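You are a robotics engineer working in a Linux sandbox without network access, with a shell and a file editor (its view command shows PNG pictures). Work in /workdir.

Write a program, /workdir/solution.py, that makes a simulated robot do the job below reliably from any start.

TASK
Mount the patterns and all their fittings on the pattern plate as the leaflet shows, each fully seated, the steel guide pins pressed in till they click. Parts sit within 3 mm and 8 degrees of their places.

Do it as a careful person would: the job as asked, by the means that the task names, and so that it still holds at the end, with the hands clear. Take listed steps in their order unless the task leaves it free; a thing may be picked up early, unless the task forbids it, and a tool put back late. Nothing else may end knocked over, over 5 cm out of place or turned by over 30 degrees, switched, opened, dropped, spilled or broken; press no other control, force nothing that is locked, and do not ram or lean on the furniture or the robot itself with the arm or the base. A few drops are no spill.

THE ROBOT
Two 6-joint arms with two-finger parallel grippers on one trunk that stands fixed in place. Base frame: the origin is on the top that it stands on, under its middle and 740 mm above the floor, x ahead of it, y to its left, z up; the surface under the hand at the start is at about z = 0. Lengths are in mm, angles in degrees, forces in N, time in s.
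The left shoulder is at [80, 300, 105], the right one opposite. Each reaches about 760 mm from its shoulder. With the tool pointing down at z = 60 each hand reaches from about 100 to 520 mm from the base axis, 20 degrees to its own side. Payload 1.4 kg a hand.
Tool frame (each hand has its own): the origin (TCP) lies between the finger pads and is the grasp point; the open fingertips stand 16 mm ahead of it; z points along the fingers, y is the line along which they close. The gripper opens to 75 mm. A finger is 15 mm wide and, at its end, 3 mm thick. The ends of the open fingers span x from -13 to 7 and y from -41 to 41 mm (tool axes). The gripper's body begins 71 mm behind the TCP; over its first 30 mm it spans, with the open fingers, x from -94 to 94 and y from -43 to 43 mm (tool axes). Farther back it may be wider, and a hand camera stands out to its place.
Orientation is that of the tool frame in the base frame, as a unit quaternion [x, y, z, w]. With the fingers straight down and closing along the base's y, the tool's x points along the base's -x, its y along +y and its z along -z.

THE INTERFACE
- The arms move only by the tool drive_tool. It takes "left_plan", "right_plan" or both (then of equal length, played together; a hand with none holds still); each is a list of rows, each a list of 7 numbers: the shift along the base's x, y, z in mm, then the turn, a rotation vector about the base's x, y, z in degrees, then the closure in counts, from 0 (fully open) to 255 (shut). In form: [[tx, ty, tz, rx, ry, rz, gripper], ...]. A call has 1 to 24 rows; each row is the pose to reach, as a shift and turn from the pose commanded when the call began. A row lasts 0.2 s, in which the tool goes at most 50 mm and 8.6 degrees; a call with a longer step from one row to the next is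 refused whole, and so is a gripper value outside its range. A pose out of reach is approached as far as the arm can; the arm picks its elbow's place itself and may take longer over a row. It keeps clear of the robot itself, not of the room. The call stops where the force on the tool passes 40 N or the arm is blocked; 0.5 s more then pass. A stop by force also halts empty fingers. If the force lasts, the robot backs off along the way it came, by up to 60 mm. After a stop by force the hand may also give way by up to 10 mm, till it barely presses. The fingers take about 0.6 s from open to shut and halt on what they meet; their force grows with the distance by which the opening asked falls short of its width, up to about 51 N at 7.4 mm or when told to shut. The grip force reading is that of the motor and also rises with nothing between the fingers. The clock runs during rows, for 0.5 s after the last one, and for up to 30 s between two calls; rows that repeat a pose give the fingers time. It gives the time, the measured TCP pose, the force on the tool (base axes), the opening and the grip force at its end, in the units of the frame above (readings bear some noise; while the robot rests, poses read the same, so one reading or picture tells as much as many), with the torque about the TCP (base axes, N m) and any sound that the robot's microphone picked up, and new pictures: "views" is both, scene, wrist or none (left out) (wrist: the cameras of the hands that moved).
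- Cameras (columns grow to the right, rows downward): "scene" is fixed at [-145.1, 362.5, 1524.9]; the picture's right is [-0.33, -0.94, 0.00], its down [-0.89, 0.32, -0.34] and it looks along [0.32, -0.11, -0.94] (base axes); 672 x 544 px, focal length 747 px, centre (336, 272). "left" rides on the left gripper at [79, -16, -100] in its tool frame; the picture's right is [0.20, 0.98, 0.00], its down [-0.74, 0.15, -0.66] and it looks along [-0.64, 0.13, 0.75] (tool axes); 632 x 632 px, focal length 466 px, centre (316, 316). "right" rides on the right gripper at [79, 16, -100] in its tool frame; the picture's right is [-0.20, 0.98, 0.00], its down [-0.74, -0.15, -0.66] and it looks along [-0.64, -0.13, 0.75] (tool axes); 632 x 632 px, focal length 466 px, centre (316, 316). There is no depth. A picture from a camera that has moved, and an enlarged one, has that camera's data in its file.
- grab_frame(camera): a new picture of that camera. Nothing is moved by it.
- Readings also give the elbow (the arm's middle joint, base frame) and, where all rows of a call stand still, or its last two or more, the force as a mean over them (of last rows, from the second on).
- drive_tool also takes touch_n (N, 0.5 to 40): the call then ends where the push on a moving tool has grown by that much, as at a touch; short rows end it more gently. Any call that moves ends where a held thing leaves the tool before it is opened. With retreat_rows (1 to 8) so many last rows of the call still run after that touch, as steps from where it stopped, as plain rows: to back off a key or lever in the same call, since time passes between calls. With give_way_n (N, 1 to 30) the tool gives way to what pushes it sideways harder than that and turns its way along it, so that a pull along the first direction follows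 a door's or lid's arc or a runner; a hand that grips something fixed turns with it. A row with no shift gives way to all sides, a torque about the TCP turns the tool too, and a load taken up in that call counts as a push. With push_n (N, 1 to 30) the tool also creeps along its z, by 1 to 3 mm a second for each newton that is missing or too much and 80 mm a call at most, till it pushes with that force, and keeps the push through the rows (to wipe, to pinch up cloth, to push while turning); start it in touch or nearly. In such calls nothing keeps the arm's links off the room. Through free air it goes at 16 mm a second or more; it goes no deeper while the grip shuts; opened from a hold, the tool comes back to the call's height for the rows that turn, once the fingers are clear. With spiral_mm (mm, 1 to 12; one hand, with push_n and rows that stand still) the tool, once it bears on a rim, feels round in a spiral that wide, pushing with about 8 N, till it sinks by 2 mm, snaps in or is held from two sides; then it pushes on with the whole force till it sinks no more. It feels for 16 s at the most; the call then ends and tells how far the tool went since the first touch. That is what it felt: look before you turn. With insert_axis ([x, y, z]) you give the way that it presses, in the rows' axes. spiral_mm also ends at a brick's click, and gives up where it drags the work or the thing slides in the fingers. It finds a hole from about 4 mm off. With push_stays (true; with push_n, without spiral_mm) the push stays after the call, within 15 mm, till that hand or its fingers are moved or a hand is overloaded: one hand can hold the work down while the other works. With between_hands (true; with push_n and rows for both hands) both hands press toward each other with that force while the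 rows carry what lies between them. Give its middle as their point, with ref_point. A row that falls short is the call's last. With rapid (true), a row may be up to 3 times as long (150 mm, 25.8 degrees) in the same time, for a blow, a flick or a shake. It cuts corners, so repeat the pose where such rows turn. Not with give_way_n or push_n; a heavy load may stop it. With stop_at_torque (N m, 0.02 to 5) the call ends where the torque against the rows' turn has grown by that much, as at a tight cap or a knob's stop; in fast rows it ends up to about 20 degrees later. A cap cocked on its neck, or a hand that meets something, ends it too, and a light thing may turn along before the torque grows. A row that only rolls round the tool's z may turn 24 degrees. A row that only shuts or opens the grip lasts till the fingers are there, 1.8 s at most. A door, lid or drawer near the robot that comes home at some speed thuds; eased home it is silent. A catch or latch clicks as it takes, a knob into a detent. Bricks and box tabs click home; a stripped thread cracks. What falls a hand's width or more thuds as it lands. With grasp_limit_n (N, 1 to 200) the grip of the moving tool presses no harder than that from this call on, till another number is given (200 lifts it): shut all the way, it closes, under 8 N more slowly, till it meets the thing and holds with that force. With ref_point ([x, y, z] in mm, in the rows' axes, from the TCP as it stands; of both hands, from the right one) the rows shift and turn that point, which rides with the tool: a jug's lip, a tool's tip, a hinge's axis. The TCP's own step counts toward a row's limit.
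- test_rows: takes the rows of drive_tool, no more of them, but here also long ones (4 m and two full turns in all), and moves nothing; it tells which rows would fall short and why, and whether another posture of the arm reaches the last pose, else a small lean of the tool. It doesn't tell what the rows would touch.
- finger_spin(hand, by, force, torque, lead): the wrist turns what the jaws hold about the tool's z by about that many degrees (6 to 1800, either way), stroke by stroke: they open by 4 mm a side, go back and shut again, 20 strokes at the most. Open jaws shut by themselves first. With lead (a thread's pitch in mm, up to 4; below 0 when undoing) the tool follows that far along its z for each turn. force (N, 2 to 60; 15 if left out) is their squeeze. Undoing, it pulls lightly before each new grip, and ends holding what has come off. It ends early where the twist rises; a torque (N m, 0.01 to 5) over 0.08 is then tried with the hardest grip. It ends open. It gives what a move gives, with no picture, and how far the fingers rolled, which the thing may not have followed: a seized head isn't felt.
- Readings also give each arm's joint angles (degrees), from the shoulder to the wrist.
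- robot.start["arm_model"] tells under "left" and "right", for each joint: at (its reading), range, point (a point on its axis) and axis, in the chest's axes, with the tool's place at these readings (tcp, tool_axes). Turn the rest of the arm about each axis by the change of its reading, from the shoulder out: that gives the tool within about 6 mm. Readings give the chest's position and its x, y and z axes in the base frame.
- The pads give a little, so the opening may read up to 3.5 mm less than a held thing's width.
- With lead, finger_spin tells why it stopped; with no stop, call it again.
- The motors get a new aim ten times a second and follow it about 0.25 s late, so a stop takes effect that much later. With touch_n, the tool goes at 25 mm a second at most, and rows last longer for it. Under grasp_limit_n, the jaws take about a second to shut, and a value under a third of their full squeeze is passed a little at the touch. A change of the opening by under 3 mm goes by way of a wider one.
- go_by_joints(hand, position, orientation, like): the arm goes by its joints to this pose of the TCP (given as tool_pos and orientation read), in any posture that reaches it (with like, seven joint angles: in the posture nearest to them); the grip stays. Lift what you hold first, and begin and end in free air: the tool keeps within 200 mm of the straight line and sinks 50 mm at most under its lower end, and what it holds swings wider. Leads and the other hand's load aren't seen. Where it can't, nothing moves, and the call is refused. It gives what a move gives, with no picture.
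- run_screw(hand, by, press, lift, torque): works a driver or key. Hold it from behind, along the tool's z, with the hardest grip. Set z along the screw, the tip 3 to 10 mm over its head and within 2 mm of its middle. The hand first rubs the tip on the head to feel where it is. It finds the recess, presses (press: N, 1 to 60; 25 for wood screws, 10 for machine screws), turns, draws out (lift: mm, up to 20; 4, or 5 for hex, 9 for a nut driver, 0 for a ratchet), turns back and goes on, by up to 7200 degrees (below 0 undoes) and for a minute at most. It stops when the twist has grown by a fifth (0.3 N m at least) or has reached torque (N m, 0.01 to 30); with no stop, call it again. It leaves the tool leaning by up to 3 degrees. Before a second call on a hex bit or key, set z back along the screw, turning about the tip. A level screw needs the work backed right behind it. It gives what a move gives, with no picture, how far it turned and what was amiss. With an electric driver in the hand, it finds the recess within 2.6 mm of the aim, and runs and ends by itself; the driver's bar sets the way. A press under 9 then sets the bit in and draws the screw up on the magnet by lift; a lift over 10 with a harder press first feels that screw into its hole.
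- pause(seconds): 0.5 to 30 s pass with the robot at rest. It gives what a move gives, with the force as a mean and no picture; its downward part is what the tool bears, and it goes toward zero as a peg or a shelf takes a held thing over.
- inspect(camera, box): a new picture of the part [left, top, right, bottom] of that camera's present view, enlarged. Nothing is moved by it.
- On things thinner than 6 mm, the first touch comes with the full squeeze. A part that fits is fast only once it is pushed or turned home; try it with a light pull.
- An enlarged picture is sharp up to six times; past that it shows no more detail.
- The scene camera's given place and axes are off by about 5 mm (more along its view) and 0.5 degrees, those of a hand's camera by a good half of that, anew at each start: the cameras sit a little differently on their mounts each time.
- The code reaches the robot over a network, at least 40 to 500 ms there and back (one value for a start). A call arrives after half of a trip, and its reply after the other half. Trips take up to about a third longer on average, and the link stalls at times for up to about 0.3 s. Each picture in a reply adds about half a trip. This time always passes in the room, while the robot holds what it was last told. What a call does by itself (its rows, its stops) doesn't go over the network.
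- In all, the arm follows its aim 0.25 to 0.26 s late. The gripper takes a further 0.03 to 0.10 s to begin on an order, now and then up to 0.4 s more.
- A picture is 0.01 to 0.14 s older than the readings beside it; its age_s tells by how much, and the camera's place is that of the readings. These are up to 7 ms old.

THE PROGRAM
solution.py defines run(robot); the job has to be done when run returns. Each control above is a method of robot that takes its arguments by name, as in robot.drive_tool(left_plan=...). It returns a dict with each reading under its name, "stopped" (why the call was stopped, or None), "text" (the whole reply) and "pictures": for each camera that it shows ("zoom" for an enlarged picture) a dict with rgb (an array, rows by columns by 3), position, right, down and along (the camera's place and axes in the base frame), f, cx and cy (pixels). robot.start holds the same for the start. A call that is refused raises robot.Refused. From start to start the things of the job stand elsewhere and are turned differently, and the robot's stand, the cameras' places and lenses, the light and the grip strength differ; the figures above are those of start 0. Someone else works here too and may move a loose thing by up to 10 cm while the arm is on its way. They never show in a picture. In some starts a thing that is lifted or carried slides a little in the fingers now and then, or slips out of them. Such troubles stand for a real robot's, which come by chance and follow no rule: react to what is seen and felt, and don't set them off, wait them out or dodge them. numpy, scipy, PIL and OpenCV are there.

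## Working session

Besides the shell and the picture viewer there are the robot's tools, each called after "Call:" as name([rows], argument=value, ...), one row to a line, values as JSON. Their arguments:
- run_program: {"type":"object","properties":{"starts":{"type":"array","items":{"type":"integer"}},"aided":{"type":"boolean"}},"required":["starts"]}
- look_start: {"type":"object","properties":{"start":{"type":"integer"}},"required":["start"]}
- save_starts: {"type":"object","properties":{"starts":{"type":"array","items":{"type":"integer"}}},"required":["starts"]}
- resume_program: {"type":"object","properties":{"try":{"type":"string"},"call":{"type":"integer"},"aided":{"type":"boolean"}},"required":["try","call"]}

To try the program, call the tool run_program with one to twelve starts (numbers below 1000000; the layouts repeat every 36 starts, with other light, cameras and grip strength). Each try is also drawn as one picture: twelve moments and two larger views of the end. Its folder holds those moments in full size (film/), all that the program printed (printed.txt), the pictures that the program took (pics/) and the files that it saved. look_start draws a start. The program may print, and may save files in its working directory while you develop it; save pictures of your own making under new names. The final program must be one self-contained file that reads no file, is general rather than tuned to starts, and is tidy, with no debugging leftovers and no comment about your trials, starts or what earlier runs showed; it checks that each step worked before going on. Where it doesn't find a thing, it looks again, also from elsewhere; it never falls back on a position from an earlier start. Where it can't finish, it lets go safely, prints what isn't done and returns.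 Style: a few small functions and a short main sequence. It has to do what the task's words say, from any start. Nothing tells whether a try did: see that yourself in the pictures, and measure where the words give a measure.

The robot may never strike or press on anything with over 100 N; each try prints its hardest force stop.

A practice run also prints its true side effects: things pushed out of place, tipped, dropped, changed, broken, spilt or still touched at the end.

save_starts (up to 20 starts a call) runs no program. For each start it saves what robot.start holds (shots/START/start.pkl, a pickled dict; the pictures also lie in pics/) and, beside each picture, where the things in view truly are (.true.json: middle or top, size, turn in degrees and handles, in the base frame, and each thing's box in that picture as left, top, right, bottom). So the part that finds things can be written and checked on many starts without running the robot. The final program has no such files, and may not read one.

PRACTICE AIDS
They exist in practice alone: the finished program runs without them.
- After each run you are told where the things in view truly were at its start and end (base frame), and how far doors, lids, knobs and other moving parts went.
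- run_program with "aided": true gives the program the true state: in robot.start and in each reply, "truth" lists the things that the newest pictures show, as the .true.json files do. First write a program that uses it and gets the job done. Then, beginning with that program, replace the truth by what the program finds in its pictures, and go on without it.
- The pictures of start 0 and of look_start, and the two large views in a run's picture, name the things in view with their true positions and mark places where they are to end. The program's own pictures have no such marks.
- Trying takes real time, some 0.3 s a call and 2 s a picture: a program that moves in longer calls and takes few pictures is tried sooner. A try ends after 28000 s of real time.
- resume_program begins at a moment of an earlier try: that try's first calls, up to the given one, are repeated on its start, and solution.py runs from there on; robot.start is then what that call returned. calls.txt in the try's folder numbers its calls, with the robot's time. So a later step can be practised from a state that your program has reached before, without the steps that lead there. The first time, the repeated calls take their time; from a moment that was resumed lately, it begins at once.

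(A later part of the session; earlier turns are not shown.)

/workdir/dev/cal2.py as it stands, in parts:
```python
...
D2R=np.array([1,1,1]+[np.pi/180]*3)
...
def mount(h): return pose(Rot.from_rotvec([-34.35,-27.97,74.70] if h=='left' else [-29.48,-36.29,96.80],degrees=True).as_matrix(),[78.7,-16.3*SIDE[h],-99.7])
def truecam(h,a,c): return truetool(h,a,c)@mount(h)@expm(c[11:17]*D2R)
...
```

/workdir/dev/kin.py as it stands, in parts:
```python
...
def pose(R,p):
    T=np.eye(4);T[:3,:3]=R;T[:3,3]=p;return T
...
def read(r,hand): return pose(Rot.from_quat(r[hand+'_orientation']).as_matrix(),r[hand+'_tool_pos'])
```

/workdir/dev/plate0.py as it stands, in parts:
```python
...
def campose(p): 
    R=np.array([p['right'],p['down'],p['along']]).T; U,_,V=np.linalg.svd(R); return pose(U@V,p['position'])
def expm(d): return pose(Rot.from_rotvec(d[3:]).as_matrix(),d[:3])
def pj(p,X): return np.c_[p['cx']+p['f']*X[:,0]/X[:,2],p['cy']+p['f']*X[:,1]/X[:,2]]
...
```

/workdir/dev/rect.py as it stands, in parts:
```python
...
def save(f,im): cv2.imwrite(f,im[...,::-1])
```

View /workdir/v/a.png

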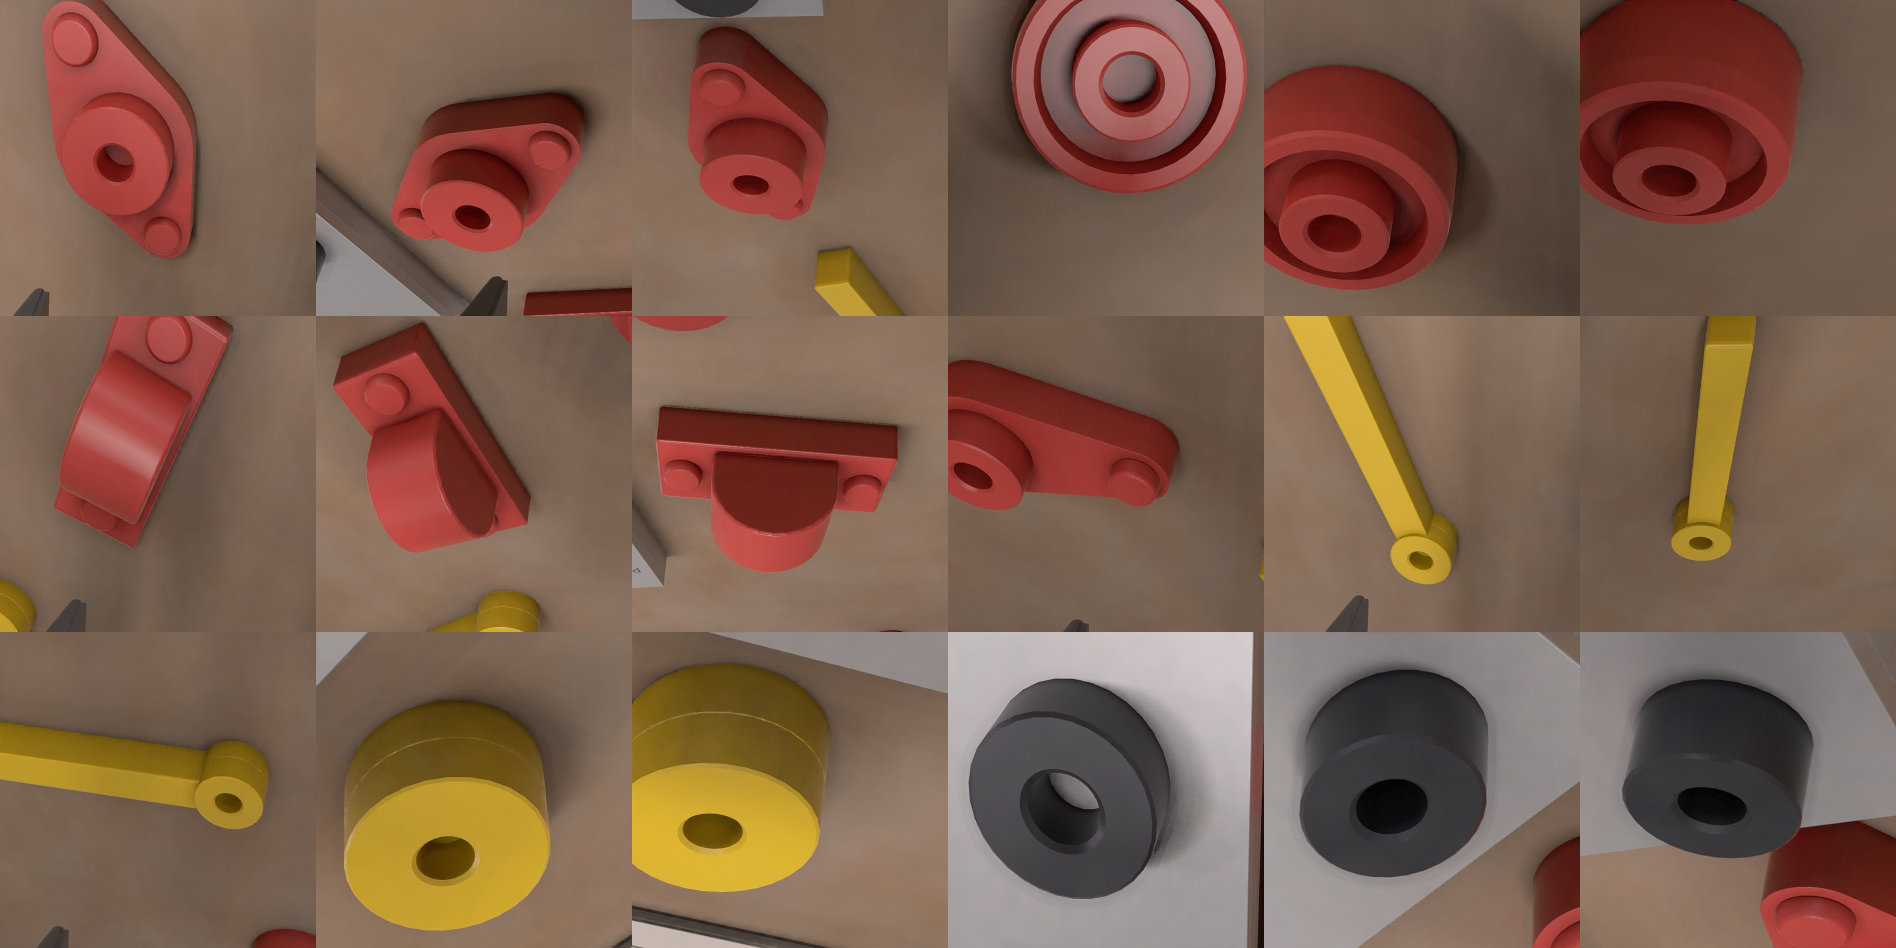

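View /workdir/v/b.png

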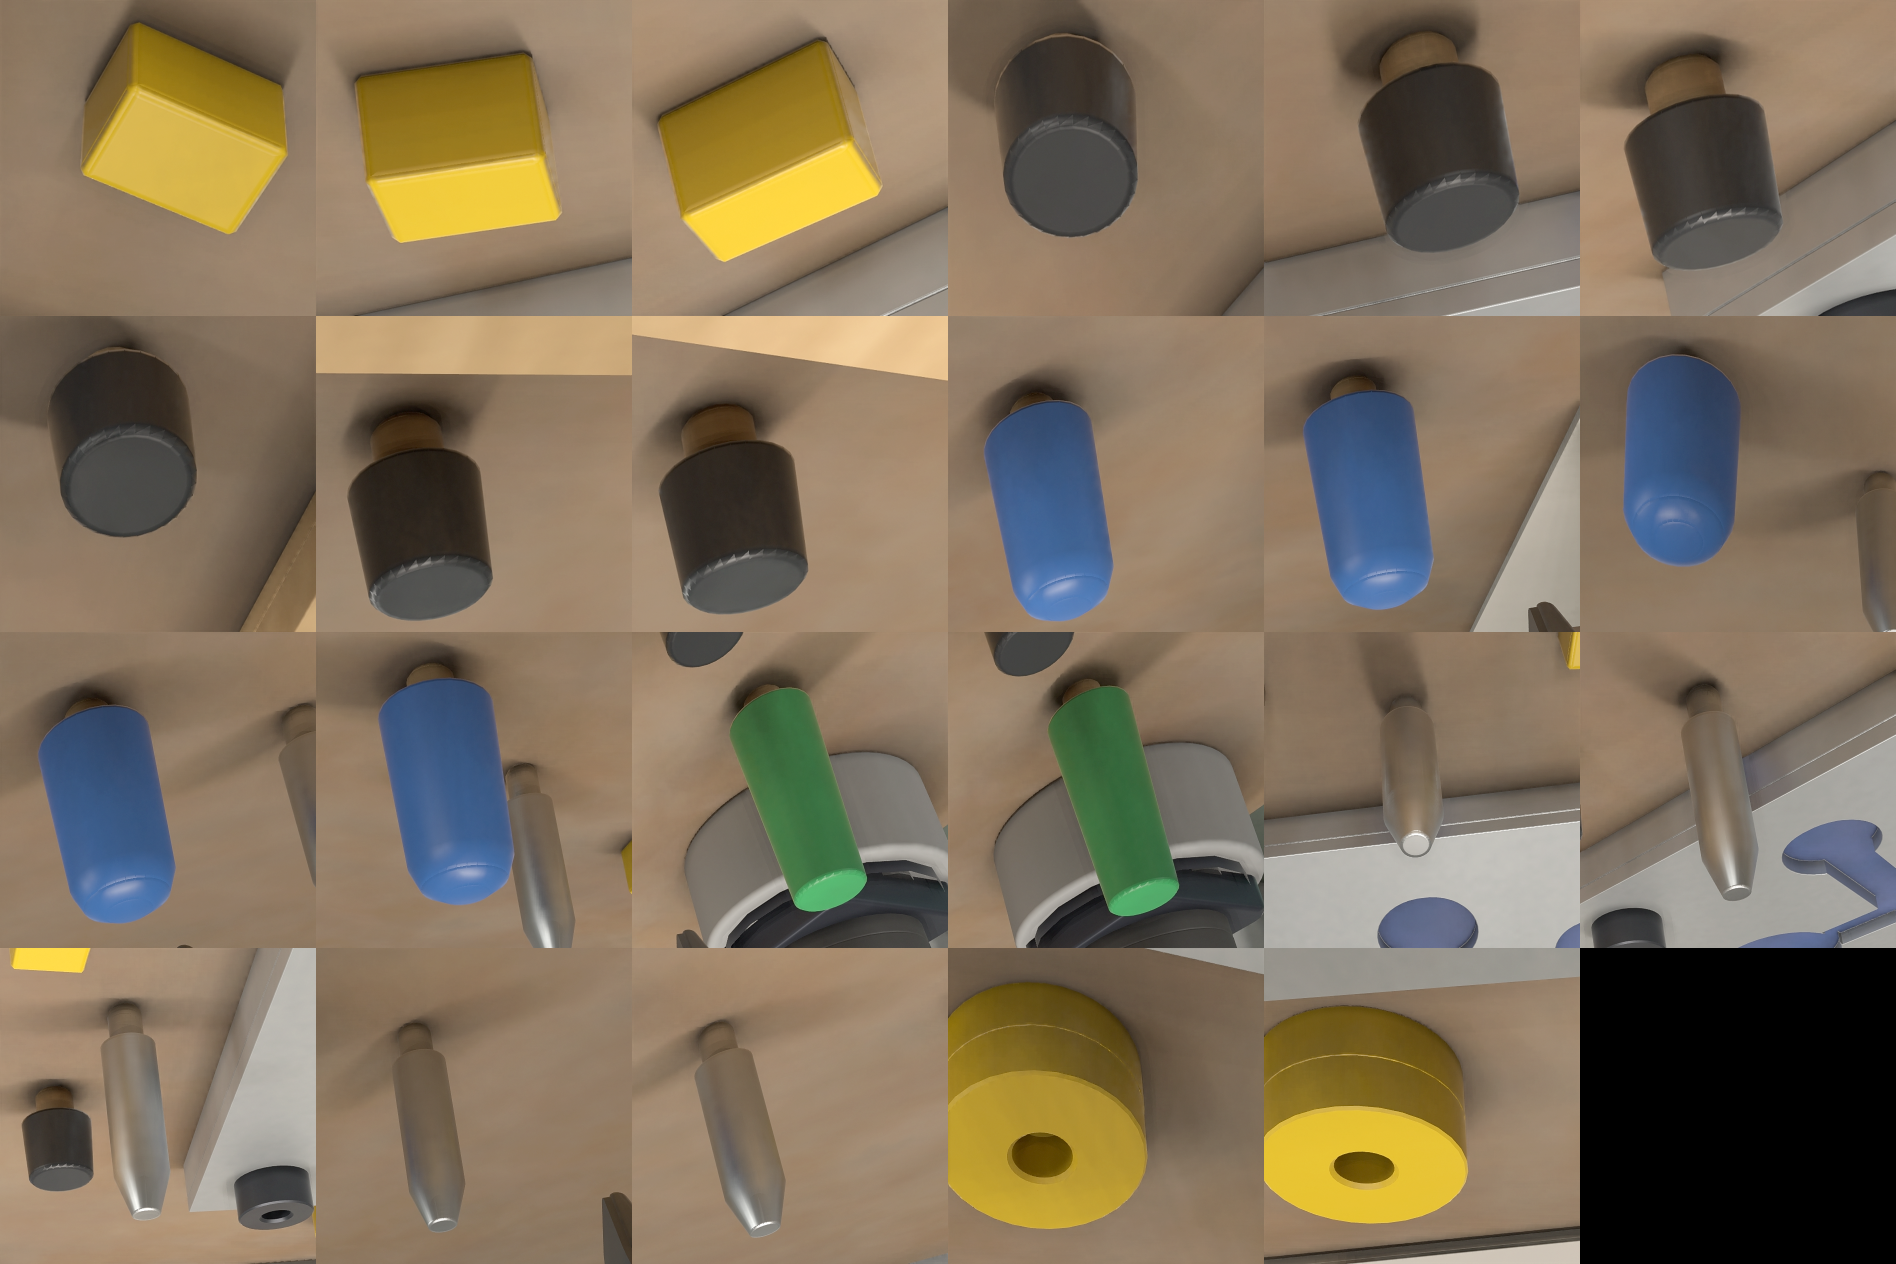

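```bash
cd /workdir; cat > dev/shape.py <<'E'
import sys; sys.path.insert(0,'/workdir/dev')
from cal2 import *
A=np.radians(np.arange(0,360,7.5)); U=np.c_[np.cos(A),np.sin(A)]
def solid(circles,levels):
    c=np.array(circles,float); k=np.argmax(U@c[:,:2].T+c[:,2],1)
    if len(c)>1:
        return np.vstack([np.c_[x[:2]+U*(x[2]-i),np.full(len(U),z)] for i,z in levels for x in c])
    return np.vstack([np.c_[c[k,:2]+U*(c[k,2:]-i),np.full(len(U),z)] for i,z in levels])
def lathe(prof,x=0): return solid([(x,0,0)],[(-r,z) for r,z in prof])
def box(x,l,w,r=1.2): return [(x+a*(l/2-r),b*(w/2-r),r) for a in(-1,1) for b in(-1,1)]
def slab(c,h,b=0,t=1): return solid(c,[(b,0),(0,b+1e-3),(0,h-t),(t,h)])
def boss(x,r,z0,z1,t=1): return lathe([(r,z0),(r,z1-t),(r-t,z1)],x)
def rim(x,r,z): return np.c_[x+U[:,0]*r,U[:,1]*r,np.full(len(U),z)]
def arch(r,z0,zc,w):
    a=np.radians(np.arange(0,181,7.5)); return np.vstack([np.vstack([np.c_[rr*np.cos(a),0*a+y,zc+rr*np.sin(a)],[[rr,y,z0],[-rr,y,z0]]]) for rr,y in[(r-.7,-w/2),(r,.7-w/2),(r,w/2-.7),(r-.7,w/2)]])
SH={
 'base':(dict(h=25,t=1,b=.5,hole=7),lambda h,t,b,hole:([slab([(0,0,23)],h,b,t)],[rim(0,hole,h)]),'yellow',0),
 'gate':(dict(h=18,t=.8,b=.8,r=1.2,l=26),lambda h,t,b,r,l:([slab(box(0,18,l,r),h,b,t)],[]),'yellow',0),
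 'runner':(dict(h=18,H=23,w=18,R=17,hole=7,t=.8),lambda h,H,w,R,hole,t:([slab(box(-8.5,124,w),h,.6,.8),slab([(53.5,0,R)],H,.3,t)],[rim(53.5,hole,H)]),'yellow',0),
 'flange':(dict(h=18,R=19,r=7,hs=22,H=34,t=1,b=.5,hole=7,e=11),lambda h,R,r,hs,H,t,b,hole,e:([slab([(0,0,26),(48-e,0,e),(e-48,0,e)],h,b,t),boss(0,R,h,H),boss(37,r,h,hs),boss(-37,r,h,hs)],[rim(0,hole,H)]),'red',0),
 'wheel':(dict(h=25,R=14,H=31,t=1,b=.5,hole=7),lambda h,R,H,t,b,hole:([slab([(0,0,28)],h,b,t),boss(0,R,h,H)],[rim(0,hole,H)]),'red',0),
 'bearing':(dict(h=18,R=25,w=32,r=7,hs=22,x=37,H=50,b=.6),lambda h,R,w,r,hs,x,H,b:([slab(box(0,92,36),h,b,.8),arch(R,h,H-R,w),boss(x,r,h,hs),boss(-x,r,h,hs)],[]),'red',0),
 'lever':(dict(h=18,R=17,r=8,hs=24,H=31,hole=7,e=12),lambda h,R,r,hs,H,hole,e:([slab([(-22.5,0,22),(44.5-e,0,e)],h,.5,1),boss(-22.5,R,h,H),boss(32.5,r,h,hs)],[rim(-22.5,hole,H)]),'red',0),
 'core':(dict(p=6,z=10,r1=10.3,H=31,t=1,R=11.5),lambda p,z,r1,H,t,R:([lathe([(R,z),(r1,H-t),(r1-t,H)]),lathe([(p-1,0),(p,1),(p,z)])],[]),'black',1),
 'riser':(dict(p=6,z=10,r1=13.5,z1=52,r2=10,z2=59,r3=5,z3=61.3,H=62),lambda p,z,r1,z1,r2,z2,r3,z3,H:([lathe([(15,z),(r1,z1),(r2,z2),(r3,z3),(.5,H)]),lathe([(p-1,0),(p,1),(p,z)])],[]),'blue',1),
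 'sprue':(dict(p=6,z=10,r1=10.5,t=1,R=13.5),lambda p,z,r1,t,R:([lathe([(R,z),(r1,81-t),(r1-t,81)]),lathe([(p-1,0),(p,1),(p,z)])],[]),'green',1),
 'guide':(dict(p=5,z=13,z1=50,r1=4,H=64),lambda p,z,z1,r1,H:([lathe([(8,z),(8,z1),(r1,H)]),lathe([(p-1,0),(p,1),(p,z)])],[]),'steel',1),
 'bush':(dict(h=14,t=1,hole=6.3),lambda h,t,hole:([slab([(0,0,14)],h,0,t)],[rim(0,hole,h)]),'black',0),
}
def feat(c,col):
    l=np.log(c+6); r,g,b=l[...,0],l[...,1],l[...,2]
    return {'red':r-g,'yellow':g-b,'blue':b-r,'green':g-r,'black':-r,'steel':0*r}[col]
def contour(p,M,S,Rm,step):
    uv=[pj(p,s@M[:3,:3].T+M[:3,3]) for s in S+Rm]; H=[cv2.convexHull(u.astype(np.float32),returnPoints=False)[:,0] for u in uv]
    off=np.cumsum([0]+[len(s) for s in S+Rm]); out=[]
    for k,(u,h) in enumerate(zip(uv,H)):
        j=np.roll(h,-1); d=u[j]-u[h]; L=np.linalg.norm(d,axis=1)+1e-9; s=np.r_[0,np.cumsum(L)]; t=np.arange(step/2,s[-1],step); i=np.searchsorted(s,t)-1; w=(t-s[i])/L[i]
        n=np.c_[d[i,1],-d[i,0]]/L[i,None]; q=u[h[i]]+d[i]*w[:,None]; ok=np.ones(len(q),bool)
        if k<len(S):
          for m in range(len(S)):
            if m!=k: ok&=np.array([cv2.pointPolygonTest(uv[m][H[m]].astype(np.float32),tuple(x),True)<-2 for x in q])
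        out.append(np.c_[h[i]+off[k],j[i]+off[k],w,n,np.full(len(q),k if k<len(S) else -1)][ok])
    return np.vstack(out)
def pts(V,c): return V[c[:,0].astype(int)]*(1-c[:,2:3])+V[c[:,1].astype(int)]*c[:,2:3]
def measure(p,uv,n,col,w,kind):
    s=np.arange(-w-4,w+4.01,.5); Q=uv[:,None]+n[:,None]*s[None,:,None]-.5
    if 'blur' not in p: p['blur']=cv2.GaussianBlur(p['rgb'].astype(np.float32),(0,0),1)
    pr=cv2.remap(p['blur'],Q[...,0].astype(np.float32),Q[...,1].astype(np.float32),cv2.INTER_LINEAR,borderMode=cv2.BORDER_REPLICATE)
    g=np.linalg.norm(np.gradient(pr,axis=1),axis=2)/(pr.mean(2)+30)*100; f=feat(pr,col); drop=np.roll(f,6,1)-np.roll(f,-6,1)
    gate=np.clip(drop/.3,0,1) if col!='steel' else 1+0*drop; gate[kind!=0 if col in('blue','green','black') else kind<0]=1
    peak=(g>=np.roll(g,1,1))&(g>=np.roll(g,-1,1))&(abs(s)<=w)
    sc=peak*np.minimum(g,3)*gate*np.exp(-(s/w)**2); i=sc.argmax(1).clip(1,len(s)-2); r=np.arange(len(i)); a,b,c=g[r,i-1],g[r,i],g[r,i+1]
    e=s[i]+.5*np.clip(.5*(a-c)/(a-2*b+c-1e-9),-1,1)
    return e,(sc[r,i]>.3)&(uv>5).all(1)&(uv<627).all(1)
def fitshape(name,views,fixed=()):
    par,fn,col,_=SH[name]; keys=[k for k in par if k not in fixed]; nk=len(keys)
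    x=np.r_[[par[k] for k in keys],np.zeros(6*len(views))]; x0=x.copy()
    def build(x): return fn(**{**par,**dict(zip(keys,x))})
    def Mof(x,v): d=x[nk+6*v:][:6]; W=views[v][2]; return np.linalg.inv(views[v][1])@pose(np.eye(3),W[:3,3])@expm(d*D2R)@pose(W[:3,:3],[0,0,0])
    for it,w in enumerate([60,40,25,15,10,8,6,4,3,3]):
        S,Rm=build(x); V=np.vstack(S+Rm); data=[]
        for v,(p,C,W) in enumerate(views):
            M=Mof(x,v); c=contour(p,M,S,Rm,5); uv=pj(p,pts(V,c)@M[:3,:3].T+M[:3,3]); e,ok=measure(p,uv,c[:,3:5],col,w,c[:,5])
            if w>12: ok&=(c[:,5]==0) if SH[name][3] else c[:,5]>=0
            data.append((c[ok],(uv+e[:,None]*c[:,3:5])[ok]))
        sig=np.r_[np.full(nk,.01 if w>25 else 2),np.tile([20,20,3,.3,.3,3],len(views))]
        def f(x):
            S,Rm=build(x); V=np.vstack(S+Rm); out=[]
            for v,(c,m) in enumerate(data): M=Mof(x,v); out.append(((pj(views[v][0],pts(V,c)@M[:3,:3].T+M[:3,3])-m)*c[:,3:5]).sum(1))
            return out
        sc=max(w/5,.8)
        r=least_squares(lambda x:np.r_[np.concatenate(f(x))/sc,(x-x0)/sig],x,loss='cauchy',x_scale=sig,max_nfev=15); x=r.x
    res=f(x); print(name,{k:round(float(v),2) for k,v in zip(keys,x)},[(len(e),round(float(np.median(abs(e))),2)) for e in res])
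    ims=[]
    for v,(p,C,W) in enumerate(views):
        S,Rm=build(x); M=Mof(x,v); c=contour(p,M,S,Rm,7); uv=pj(p,pts(np.vstack(S+Rm),c)@M[:3,:3].T+M[:3,3]); im=(255*(p['rgb']/255)**.7).astype(np.uint8)
        for q in uv: cv2.circle(im,(int(q[0]*8-4),int(q[1]*8-4)),12,(0,255,255),-1,cv2.LINE_AA,3)
        ims.append(im); print('    ',x[nk+6*v:][:6])
    return ims,[Mof(x,v) for v in range(len(views))]
if __name__=='__main__':
    L=pickle.load(open('runs/010_start0/log.pkl','rb')); xc=pickle.load(open('v/cal_start0.pkl','rb')); cal={'left':xc[:17],'right':xc[17:34]}
    yaw={'flange':100,'bearing':74,'lever':152,'gate':-97}; out={}; allm=[]
    for name in (sys.argv[1:] or SH):
        views=[]; ls=[l for l in L if l['tag'][0]==name]
        for l in ls:
            h=l['cam']; p=l['pic']; a=ik(h,campose(p)@np.linalg.inv(mount(h))); C=truecam(h,a,cal[h]); c=l['tag'][1].copy()
            y=yaw.get(name,0)
            if name=='runner': y=110 if c[0]<300 else 180
            c[2]=20 if name=='bush' else 0
            c=rz(-1.5)@(c-[359,125,0])+[359-3.5,125-13.8+(0),0]
            W=pose(rz(y-1.5),c); col=SH[name][2]
            views.append((p,C,W))
        ims,Ms=fitshape(name,views); out[name]=ims; allm+=[(l['cam'],l['pic'],l['tag'],M) for l,M in zip(ls,Ms)]
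    pickle.dump((out,allm),open('v/shapefit.pkl','wb'))
    ims=[cv2.resize(i,(316,316),interpolation=cv2.INTER_AREA) for n in out for i in out[n][:3]]; ims+=[ims[0]*0]*(-len(ims)%6)
    save('v/a.png',np.vstack([np.hstack(ims[i:i+6]) for i in range(0,len(ims),6)]))
E
time python3 dev/shape.py
```

```text
base {'h': 26.12, 't': 0.62, 'b': 1.16, 'hole': 7.57} [(359, 0.26), (137, 0.43), (66, 0.63), (295, 0.27)]
     [ 9.69  4.19 -0.68 -0.    0.11 -3.94]
     [-4.97  0.49  8.61  3.42 -2.31 -8.8 ]
     [ 40.82  10.95 -43.02  -0.92  -0.01  -1.82]
     [11.83  2.99  1.7   0.23 -0.27  2.24]
gate {'h': 8.13, 't': -1.4, 'b': 2.06, 'r': 3.14, 'l': 28.74} [(52, 0.11), (43, 0.54), (47, 0.45)]
     [ 6.99  0.92  0.14 -0.1  -0.21  0.14]
     [0.29 2.96 1.32 0.01 0.02 3.6 ]
     [ 3.4   6.64 -0.14 -0.01 -0.01  4.66]
runner {'h': 20.66, 'H': 22.42, 'w': 18.14, 'R': 16.91, 'hole': 6.35, 't': -0.06} [(276, 0.13), (226, 0.2), (269, 0.19)]
     [10.47  4.76  1.86  1.19 -0.2   0.71]
     [8.55 5.8  0.61 1.72 0.07 0.34]
     [8.8  5.98 1.99 1.79 0.09 1.01]
flange {'h': 18.22, 'R': 19.09, 'r': 7.34, 'hs': 21.55, 'H': 34.72, 't': 0.87, 'b': 0.66, 'hole': 7.51, 'e': 11.0} [(294, 0.17), (247, 0.23), (251, 0.18)]
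     [ 8.35  4.25  0.4   0.24 -0.28  0.43]
     [ 8.11  4.92  0.65  0.18 -0.09  0.36]
     [ 8.34  5.09  0.32  0.45 -0.15  0.24]
wheel {'h': 25.59, 'R': 14.0, 'H': 31.21, 't': 6.09, 'b': 0.49, 'hole': 7.52} [(138, 0.82), (254, 0.22), (77, 0.96)]
     [  3.41   1.32 -17.17  -0.05   3.99  -3.02]
     [ 9.34  5.11  4.94  0.77 -0.07  2.27]
     [  6.26 -11.84  10.     1.4   -0.06 -19.19]
bearing {'h': 15.89, 'R': 24.48, 'w': 29.09, 'r': 6.9, 'hs': 20.07, 'x': 36.62, 'H': 50.24, 'b': 0.54} [(211, 0.24), (261, 0.16), (283, 0.24)]
     [ 9.49  4.27 -0.22  0.27  0.38  0.02]
     [ 9.66  5.63 -0.05  0.13 -0.07 -0.07]
     [10.59  4.17 -0.01 -0.06 -0.76 -0.13]
lever {'h': 17.96, 'R': 17.11, 'r': 8.39, 'hs': 24.3, 'H': 31.4, 'hole': 7.49, 'e': 12.03} [(255, 0.17)]
     [ 9.94  5.83  3.19  0.6  -0.49 -0.16]
core {'p': 6.25, 'z': 10.92, 'r1': 10.59, 'H': 30.69, 't': 0.79, 'R': 11.58} [(210, 0.31), (34, 0.85), (107, 0.29), (27, 0.77), (227, 0.22), (23, 0.32)]
     [11.61  8.8  -2.42  1.41 -1.74  0.36]
     [-4.92 -8.11  6.37 -0.05  0.27 -1.72]
     [ 4.84 -0.37 -2.48 -0.01  0.08  0.25]
     [-17.39  -7.82  18.69  -0.     0.02   2.89]
     [10.34  1.07 -0.11 -0.89  0.02  1.01]
     [-1.23  0.31  2.35 -0.13  0.08  1.66]
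riser {'p': 6.31, 'z': 10.2, 'r1': 13.4, 'z1': 55.44, 'r2': 10.91, 'z2': 58.37, 'r3': 6.09, 'z3': 61.27, 'H': 62.0} [(214, 0.17), (225, 0.11), (81, 0.18), (118, 0.23), (133, 0.17)]
     [12.52  2.85  2.12 -0.3  -0.61 -0.18]
     [12.68  5.43  2.89 -0.1   0.16 -0.36]
     [ 4.13  7.67 -3.61 -0.05  0.01 -2.15]
     [ 7.76  4.31 -3.59 -0.34 -3.27 -0.01]
     [ 8.6   3.72 -1.95  1.84 -2.83 -1.42]
sprue {'p': 7.23, 'z': 9.37, 'r1': 10.46, 't': 0.63, 'R': 13.6} [(223, 0.2), (232, 0.23)]
     [ 3.17  9.44 -1.94 -0.03  0.09  1.72]
     [ 3.5   9.73 -1.06 -0.03  0.13 -0.62]
guide {'p': 4.98, 'z': 12.82, 'z1': 52.77, 'r1': 5.05, 'H': 61.73} [(71, 0.55), (190, 0.28), (190, 0.25), (73, 0.15), (195, 0.12)]
     [ -3.55   6.53 -24.83 -14.3    0.08  -0.56]
     [13.47  8.86  0.19  0.09  0.09  1.2 ]
     [12.94  7.21 -0.69 -0.31  0.02  2.35]
     [ 15.34 -13.92  -6.72   0.09  -0.08  -0.63]
     [14.45  5.89  1.77 -0.08 -0.18  0.24]
bush {'h': 14.11, 't': 0.63, 'hole': 6.4} [(356, 0.2), (343, 0.29), (314, 0.2)]
     [ 0.09  5.09 -0.28  0.16 -0.02 -1.68]
     [-0.26  5.94 -0.47 -0.05  0.33 -0.3 ]
     [ 0.23  5.37 -0.34  0.17 -0.01 -1.87]
real	0m21.675s
user	0m36.654s
sys	0m1.165s
```

View /workdir/v/a.png

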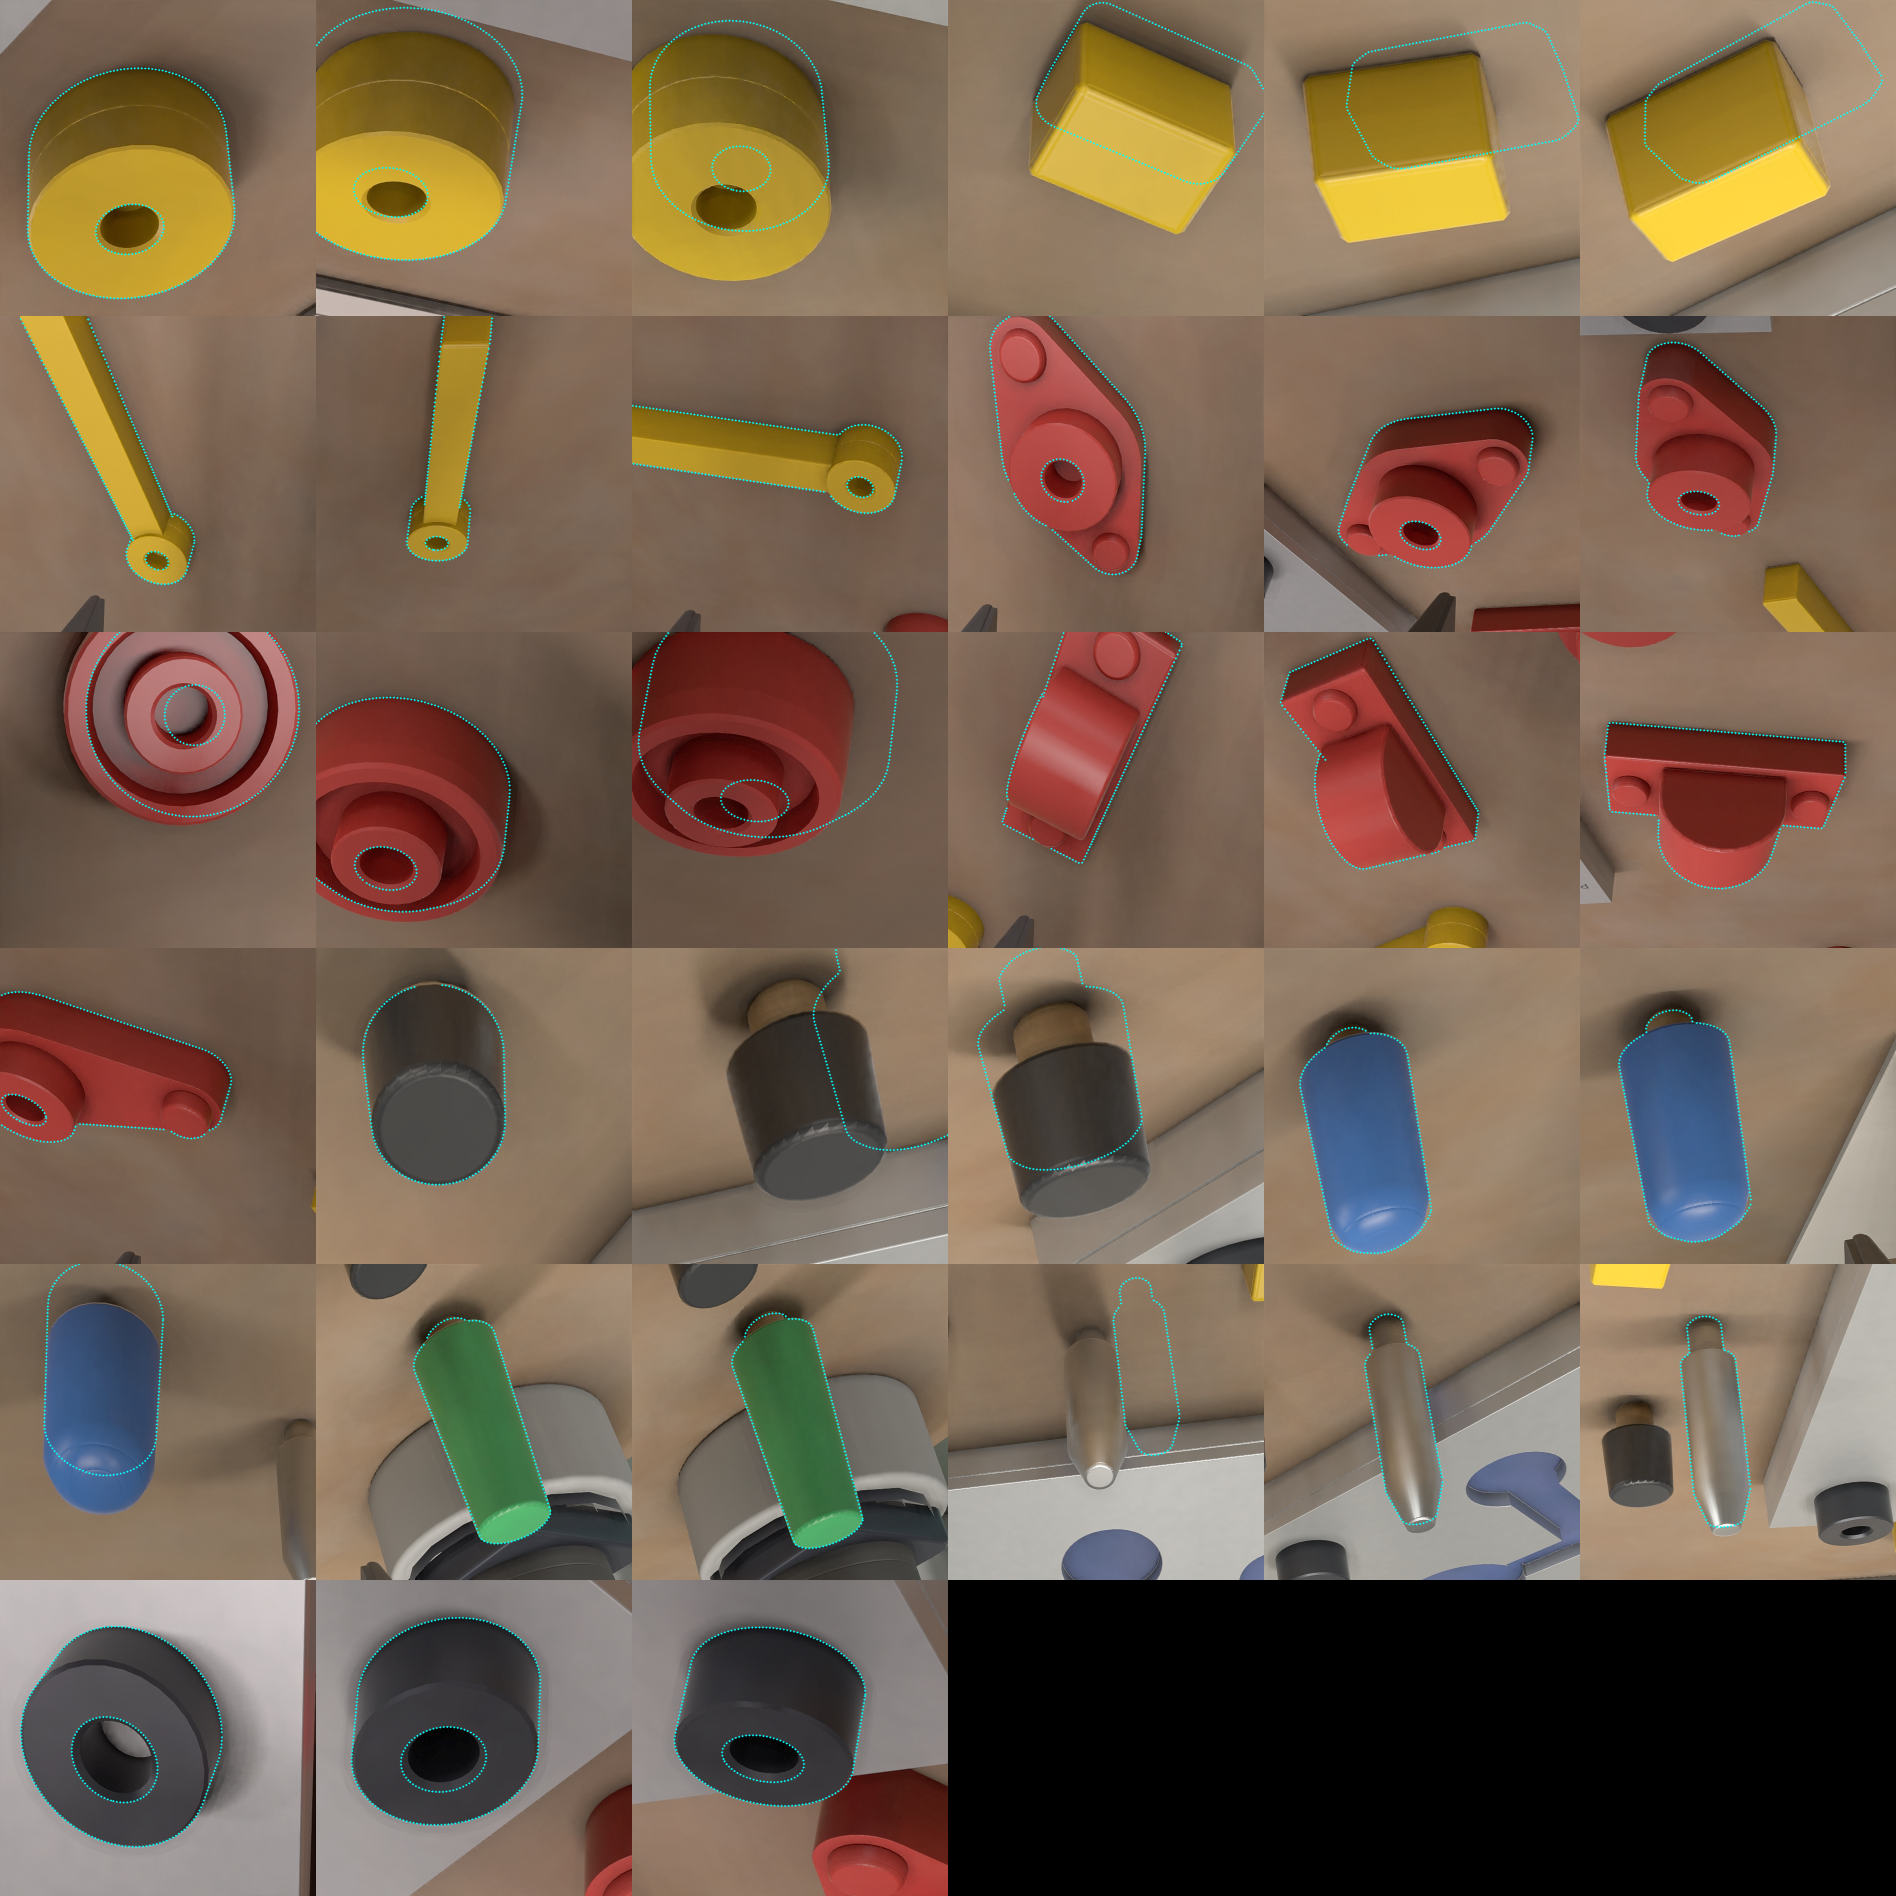

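```bash
cd /workdir; python3 - <<'E'
s=open('dev/shape.py').read()
s=s.replace("W=pose(rz(y-1.5),c); col","c=c+({'bush':[0,5.5,0],'sprue':[3.3,9.6,0]}.get(name,[9,5,0] if h=='left' else [12.3,5.5,0])); c=c+(np.array([-2,-1,0]) if name=='gate' else 0); W=pose(rz(y-1.5),c); col")
s=s.replace("[60,40,25,15,10,8,6,4,3,3]","[50,40,30,26,15,10,8,6,4,3,3]").replace("[20,20,3,.3,.3,3]","[20,20,1,.1,.1,3]")
s=s.replace("'wheel':(dict(h=25,R=14,H=31,t=1","'wheel':(dict(h=27,R=14,H=31,t=1.5")
open('dev/shape.py','w').write(s)
E
python3 dev/shape.py base gate wheel core riser guide runner
```

```text
base {'h': 25.91, 't': 0.63, 'b': 0.98, 'hole': 7.57} [(359, 0.25), (295, 0.28), (307, 0.29), (294, 0.31)]
     [ 0.66 -0.77 -0.41 -0.    0.06  2.98]
     [ 0.23 -1.6  -0.01 -0.06 -0.12  0.23]
     [-0.68 -1.99 -0.07  0.03 -0.05 -0.44]
     [-0.59 -2.49  1.99  0.19 -0.26  2.28]
gate {'h': 17.35, 't': 1.16, 'b': -0.06, 'r': 1.04, 'l': 25.73} [(259, 0.11), (267, 0.22), (273, 0.17)]
     [-1.82  1.71  0.42  0.02  0.19  0.21]
     [0.41 3.5  1.68 0.43 0.25 0.1 ]
     [ 1.19  2.76  2.22 -0.02 -0.08 -0.08]
wheel {'h': 26.98, 'R': 14.0, 'H': 31.06, 't': 2.17, 'b': 1.0, 'hole': 6.68} [(284, 0.32), (230, 0.59), (250, 0.4)]
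     [-0.18 -0.43  0.07  0.48  0.01  1.13]
     [ 1.82  1.78 -1.13 -1.23  5.2  -0.34]
     [-0.15  0.82  2.84 -0.37 -0.48 -0.07]
core {'p': 6.15, 'z': 13.62, 'r1': 10.39, 'H': 33.22, 't': 0.86, 'R': 11.37} [(218, 0.35), (253, 0.49), (253, 0.38), (214, 0.51), (237, 0.31), (239, 0.24)]
     [-2.95  1.65 -0.45  1.6  -1.87 -0.93]
     [-3.07  0.41  0.83  0.04 -0.14 -0.46]
     [-2.58 -0.57  0.64  0.13 -0.03 -0.2 ]
     [-1.5  -0.39 -0.16  0.93 -1.61 -0.66]
     [-3.16 -0.72 -0.37 -2.   -0.38 -2.33]
     [-3.28  1.68  0.29 -0.48  0.03 -7.19]
riser {'p': 6.18, 'z': 12.02, 'r1': 13.55, 'z1': 53.94, 'r2': 11.06, 'z2': 60.08, 'r3': 5.95, 'z3': 63.11, 'H': 62.0} [(232, 0.12), (242, 0.15), (222, 0.23), (234, 0.17), (249, 0.23)]
     [ 0.32 -2.66  0.02 -0.07 -0.01  1.84]
     [ 0.32 -0.05  1.18 -0.06 -0.02  0.65]
     [-1.1   1.01  0.7   0.02  0.07  0.32]
     [ 0.63 -1.62  1.84 -0.06 -0.03  0.72]
     [ 0.18  1.1   2.75  0.03 -0.41  1.02]
guide {'p': 4.96, 'z': 12.88, 'z1': 52.91, 'r1': 4.03, 'H': 64.8} [(151, 0.44), (198, 0.3), (198, 0.22), (191, 0.16), (202, 0.13)]
     [ 0.05  1.6  -0.51  0.04 -0.03 -1.62]
     [1.09 3.24 0.24 0.04 0.13 6.62]
     [ 1.36  1.79 -1.14 -0.29  0.   -1.62]
     [ 1.41 -0.22  0.73  0.06 -0.03  0.29]
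     [ 2.11  0.39  1.72 -0.08 -0.03  1.3 ]
runner {'h': 20.72, 'H': 22.5, 'w': 18.22, 'R': 16.96, 'hole': 6.37, 't': -0.08} [(275, 0.13), (227, 0.19), (269, 0.18)]
     [ 1.77  0.79  0.63  1.19 -0.02  0.76]
     [-0.77  1.77 -0.23  1.79  0.02  0.34]
     [-0.02  1.85  1.12  1.76  0.03  0.97]
```

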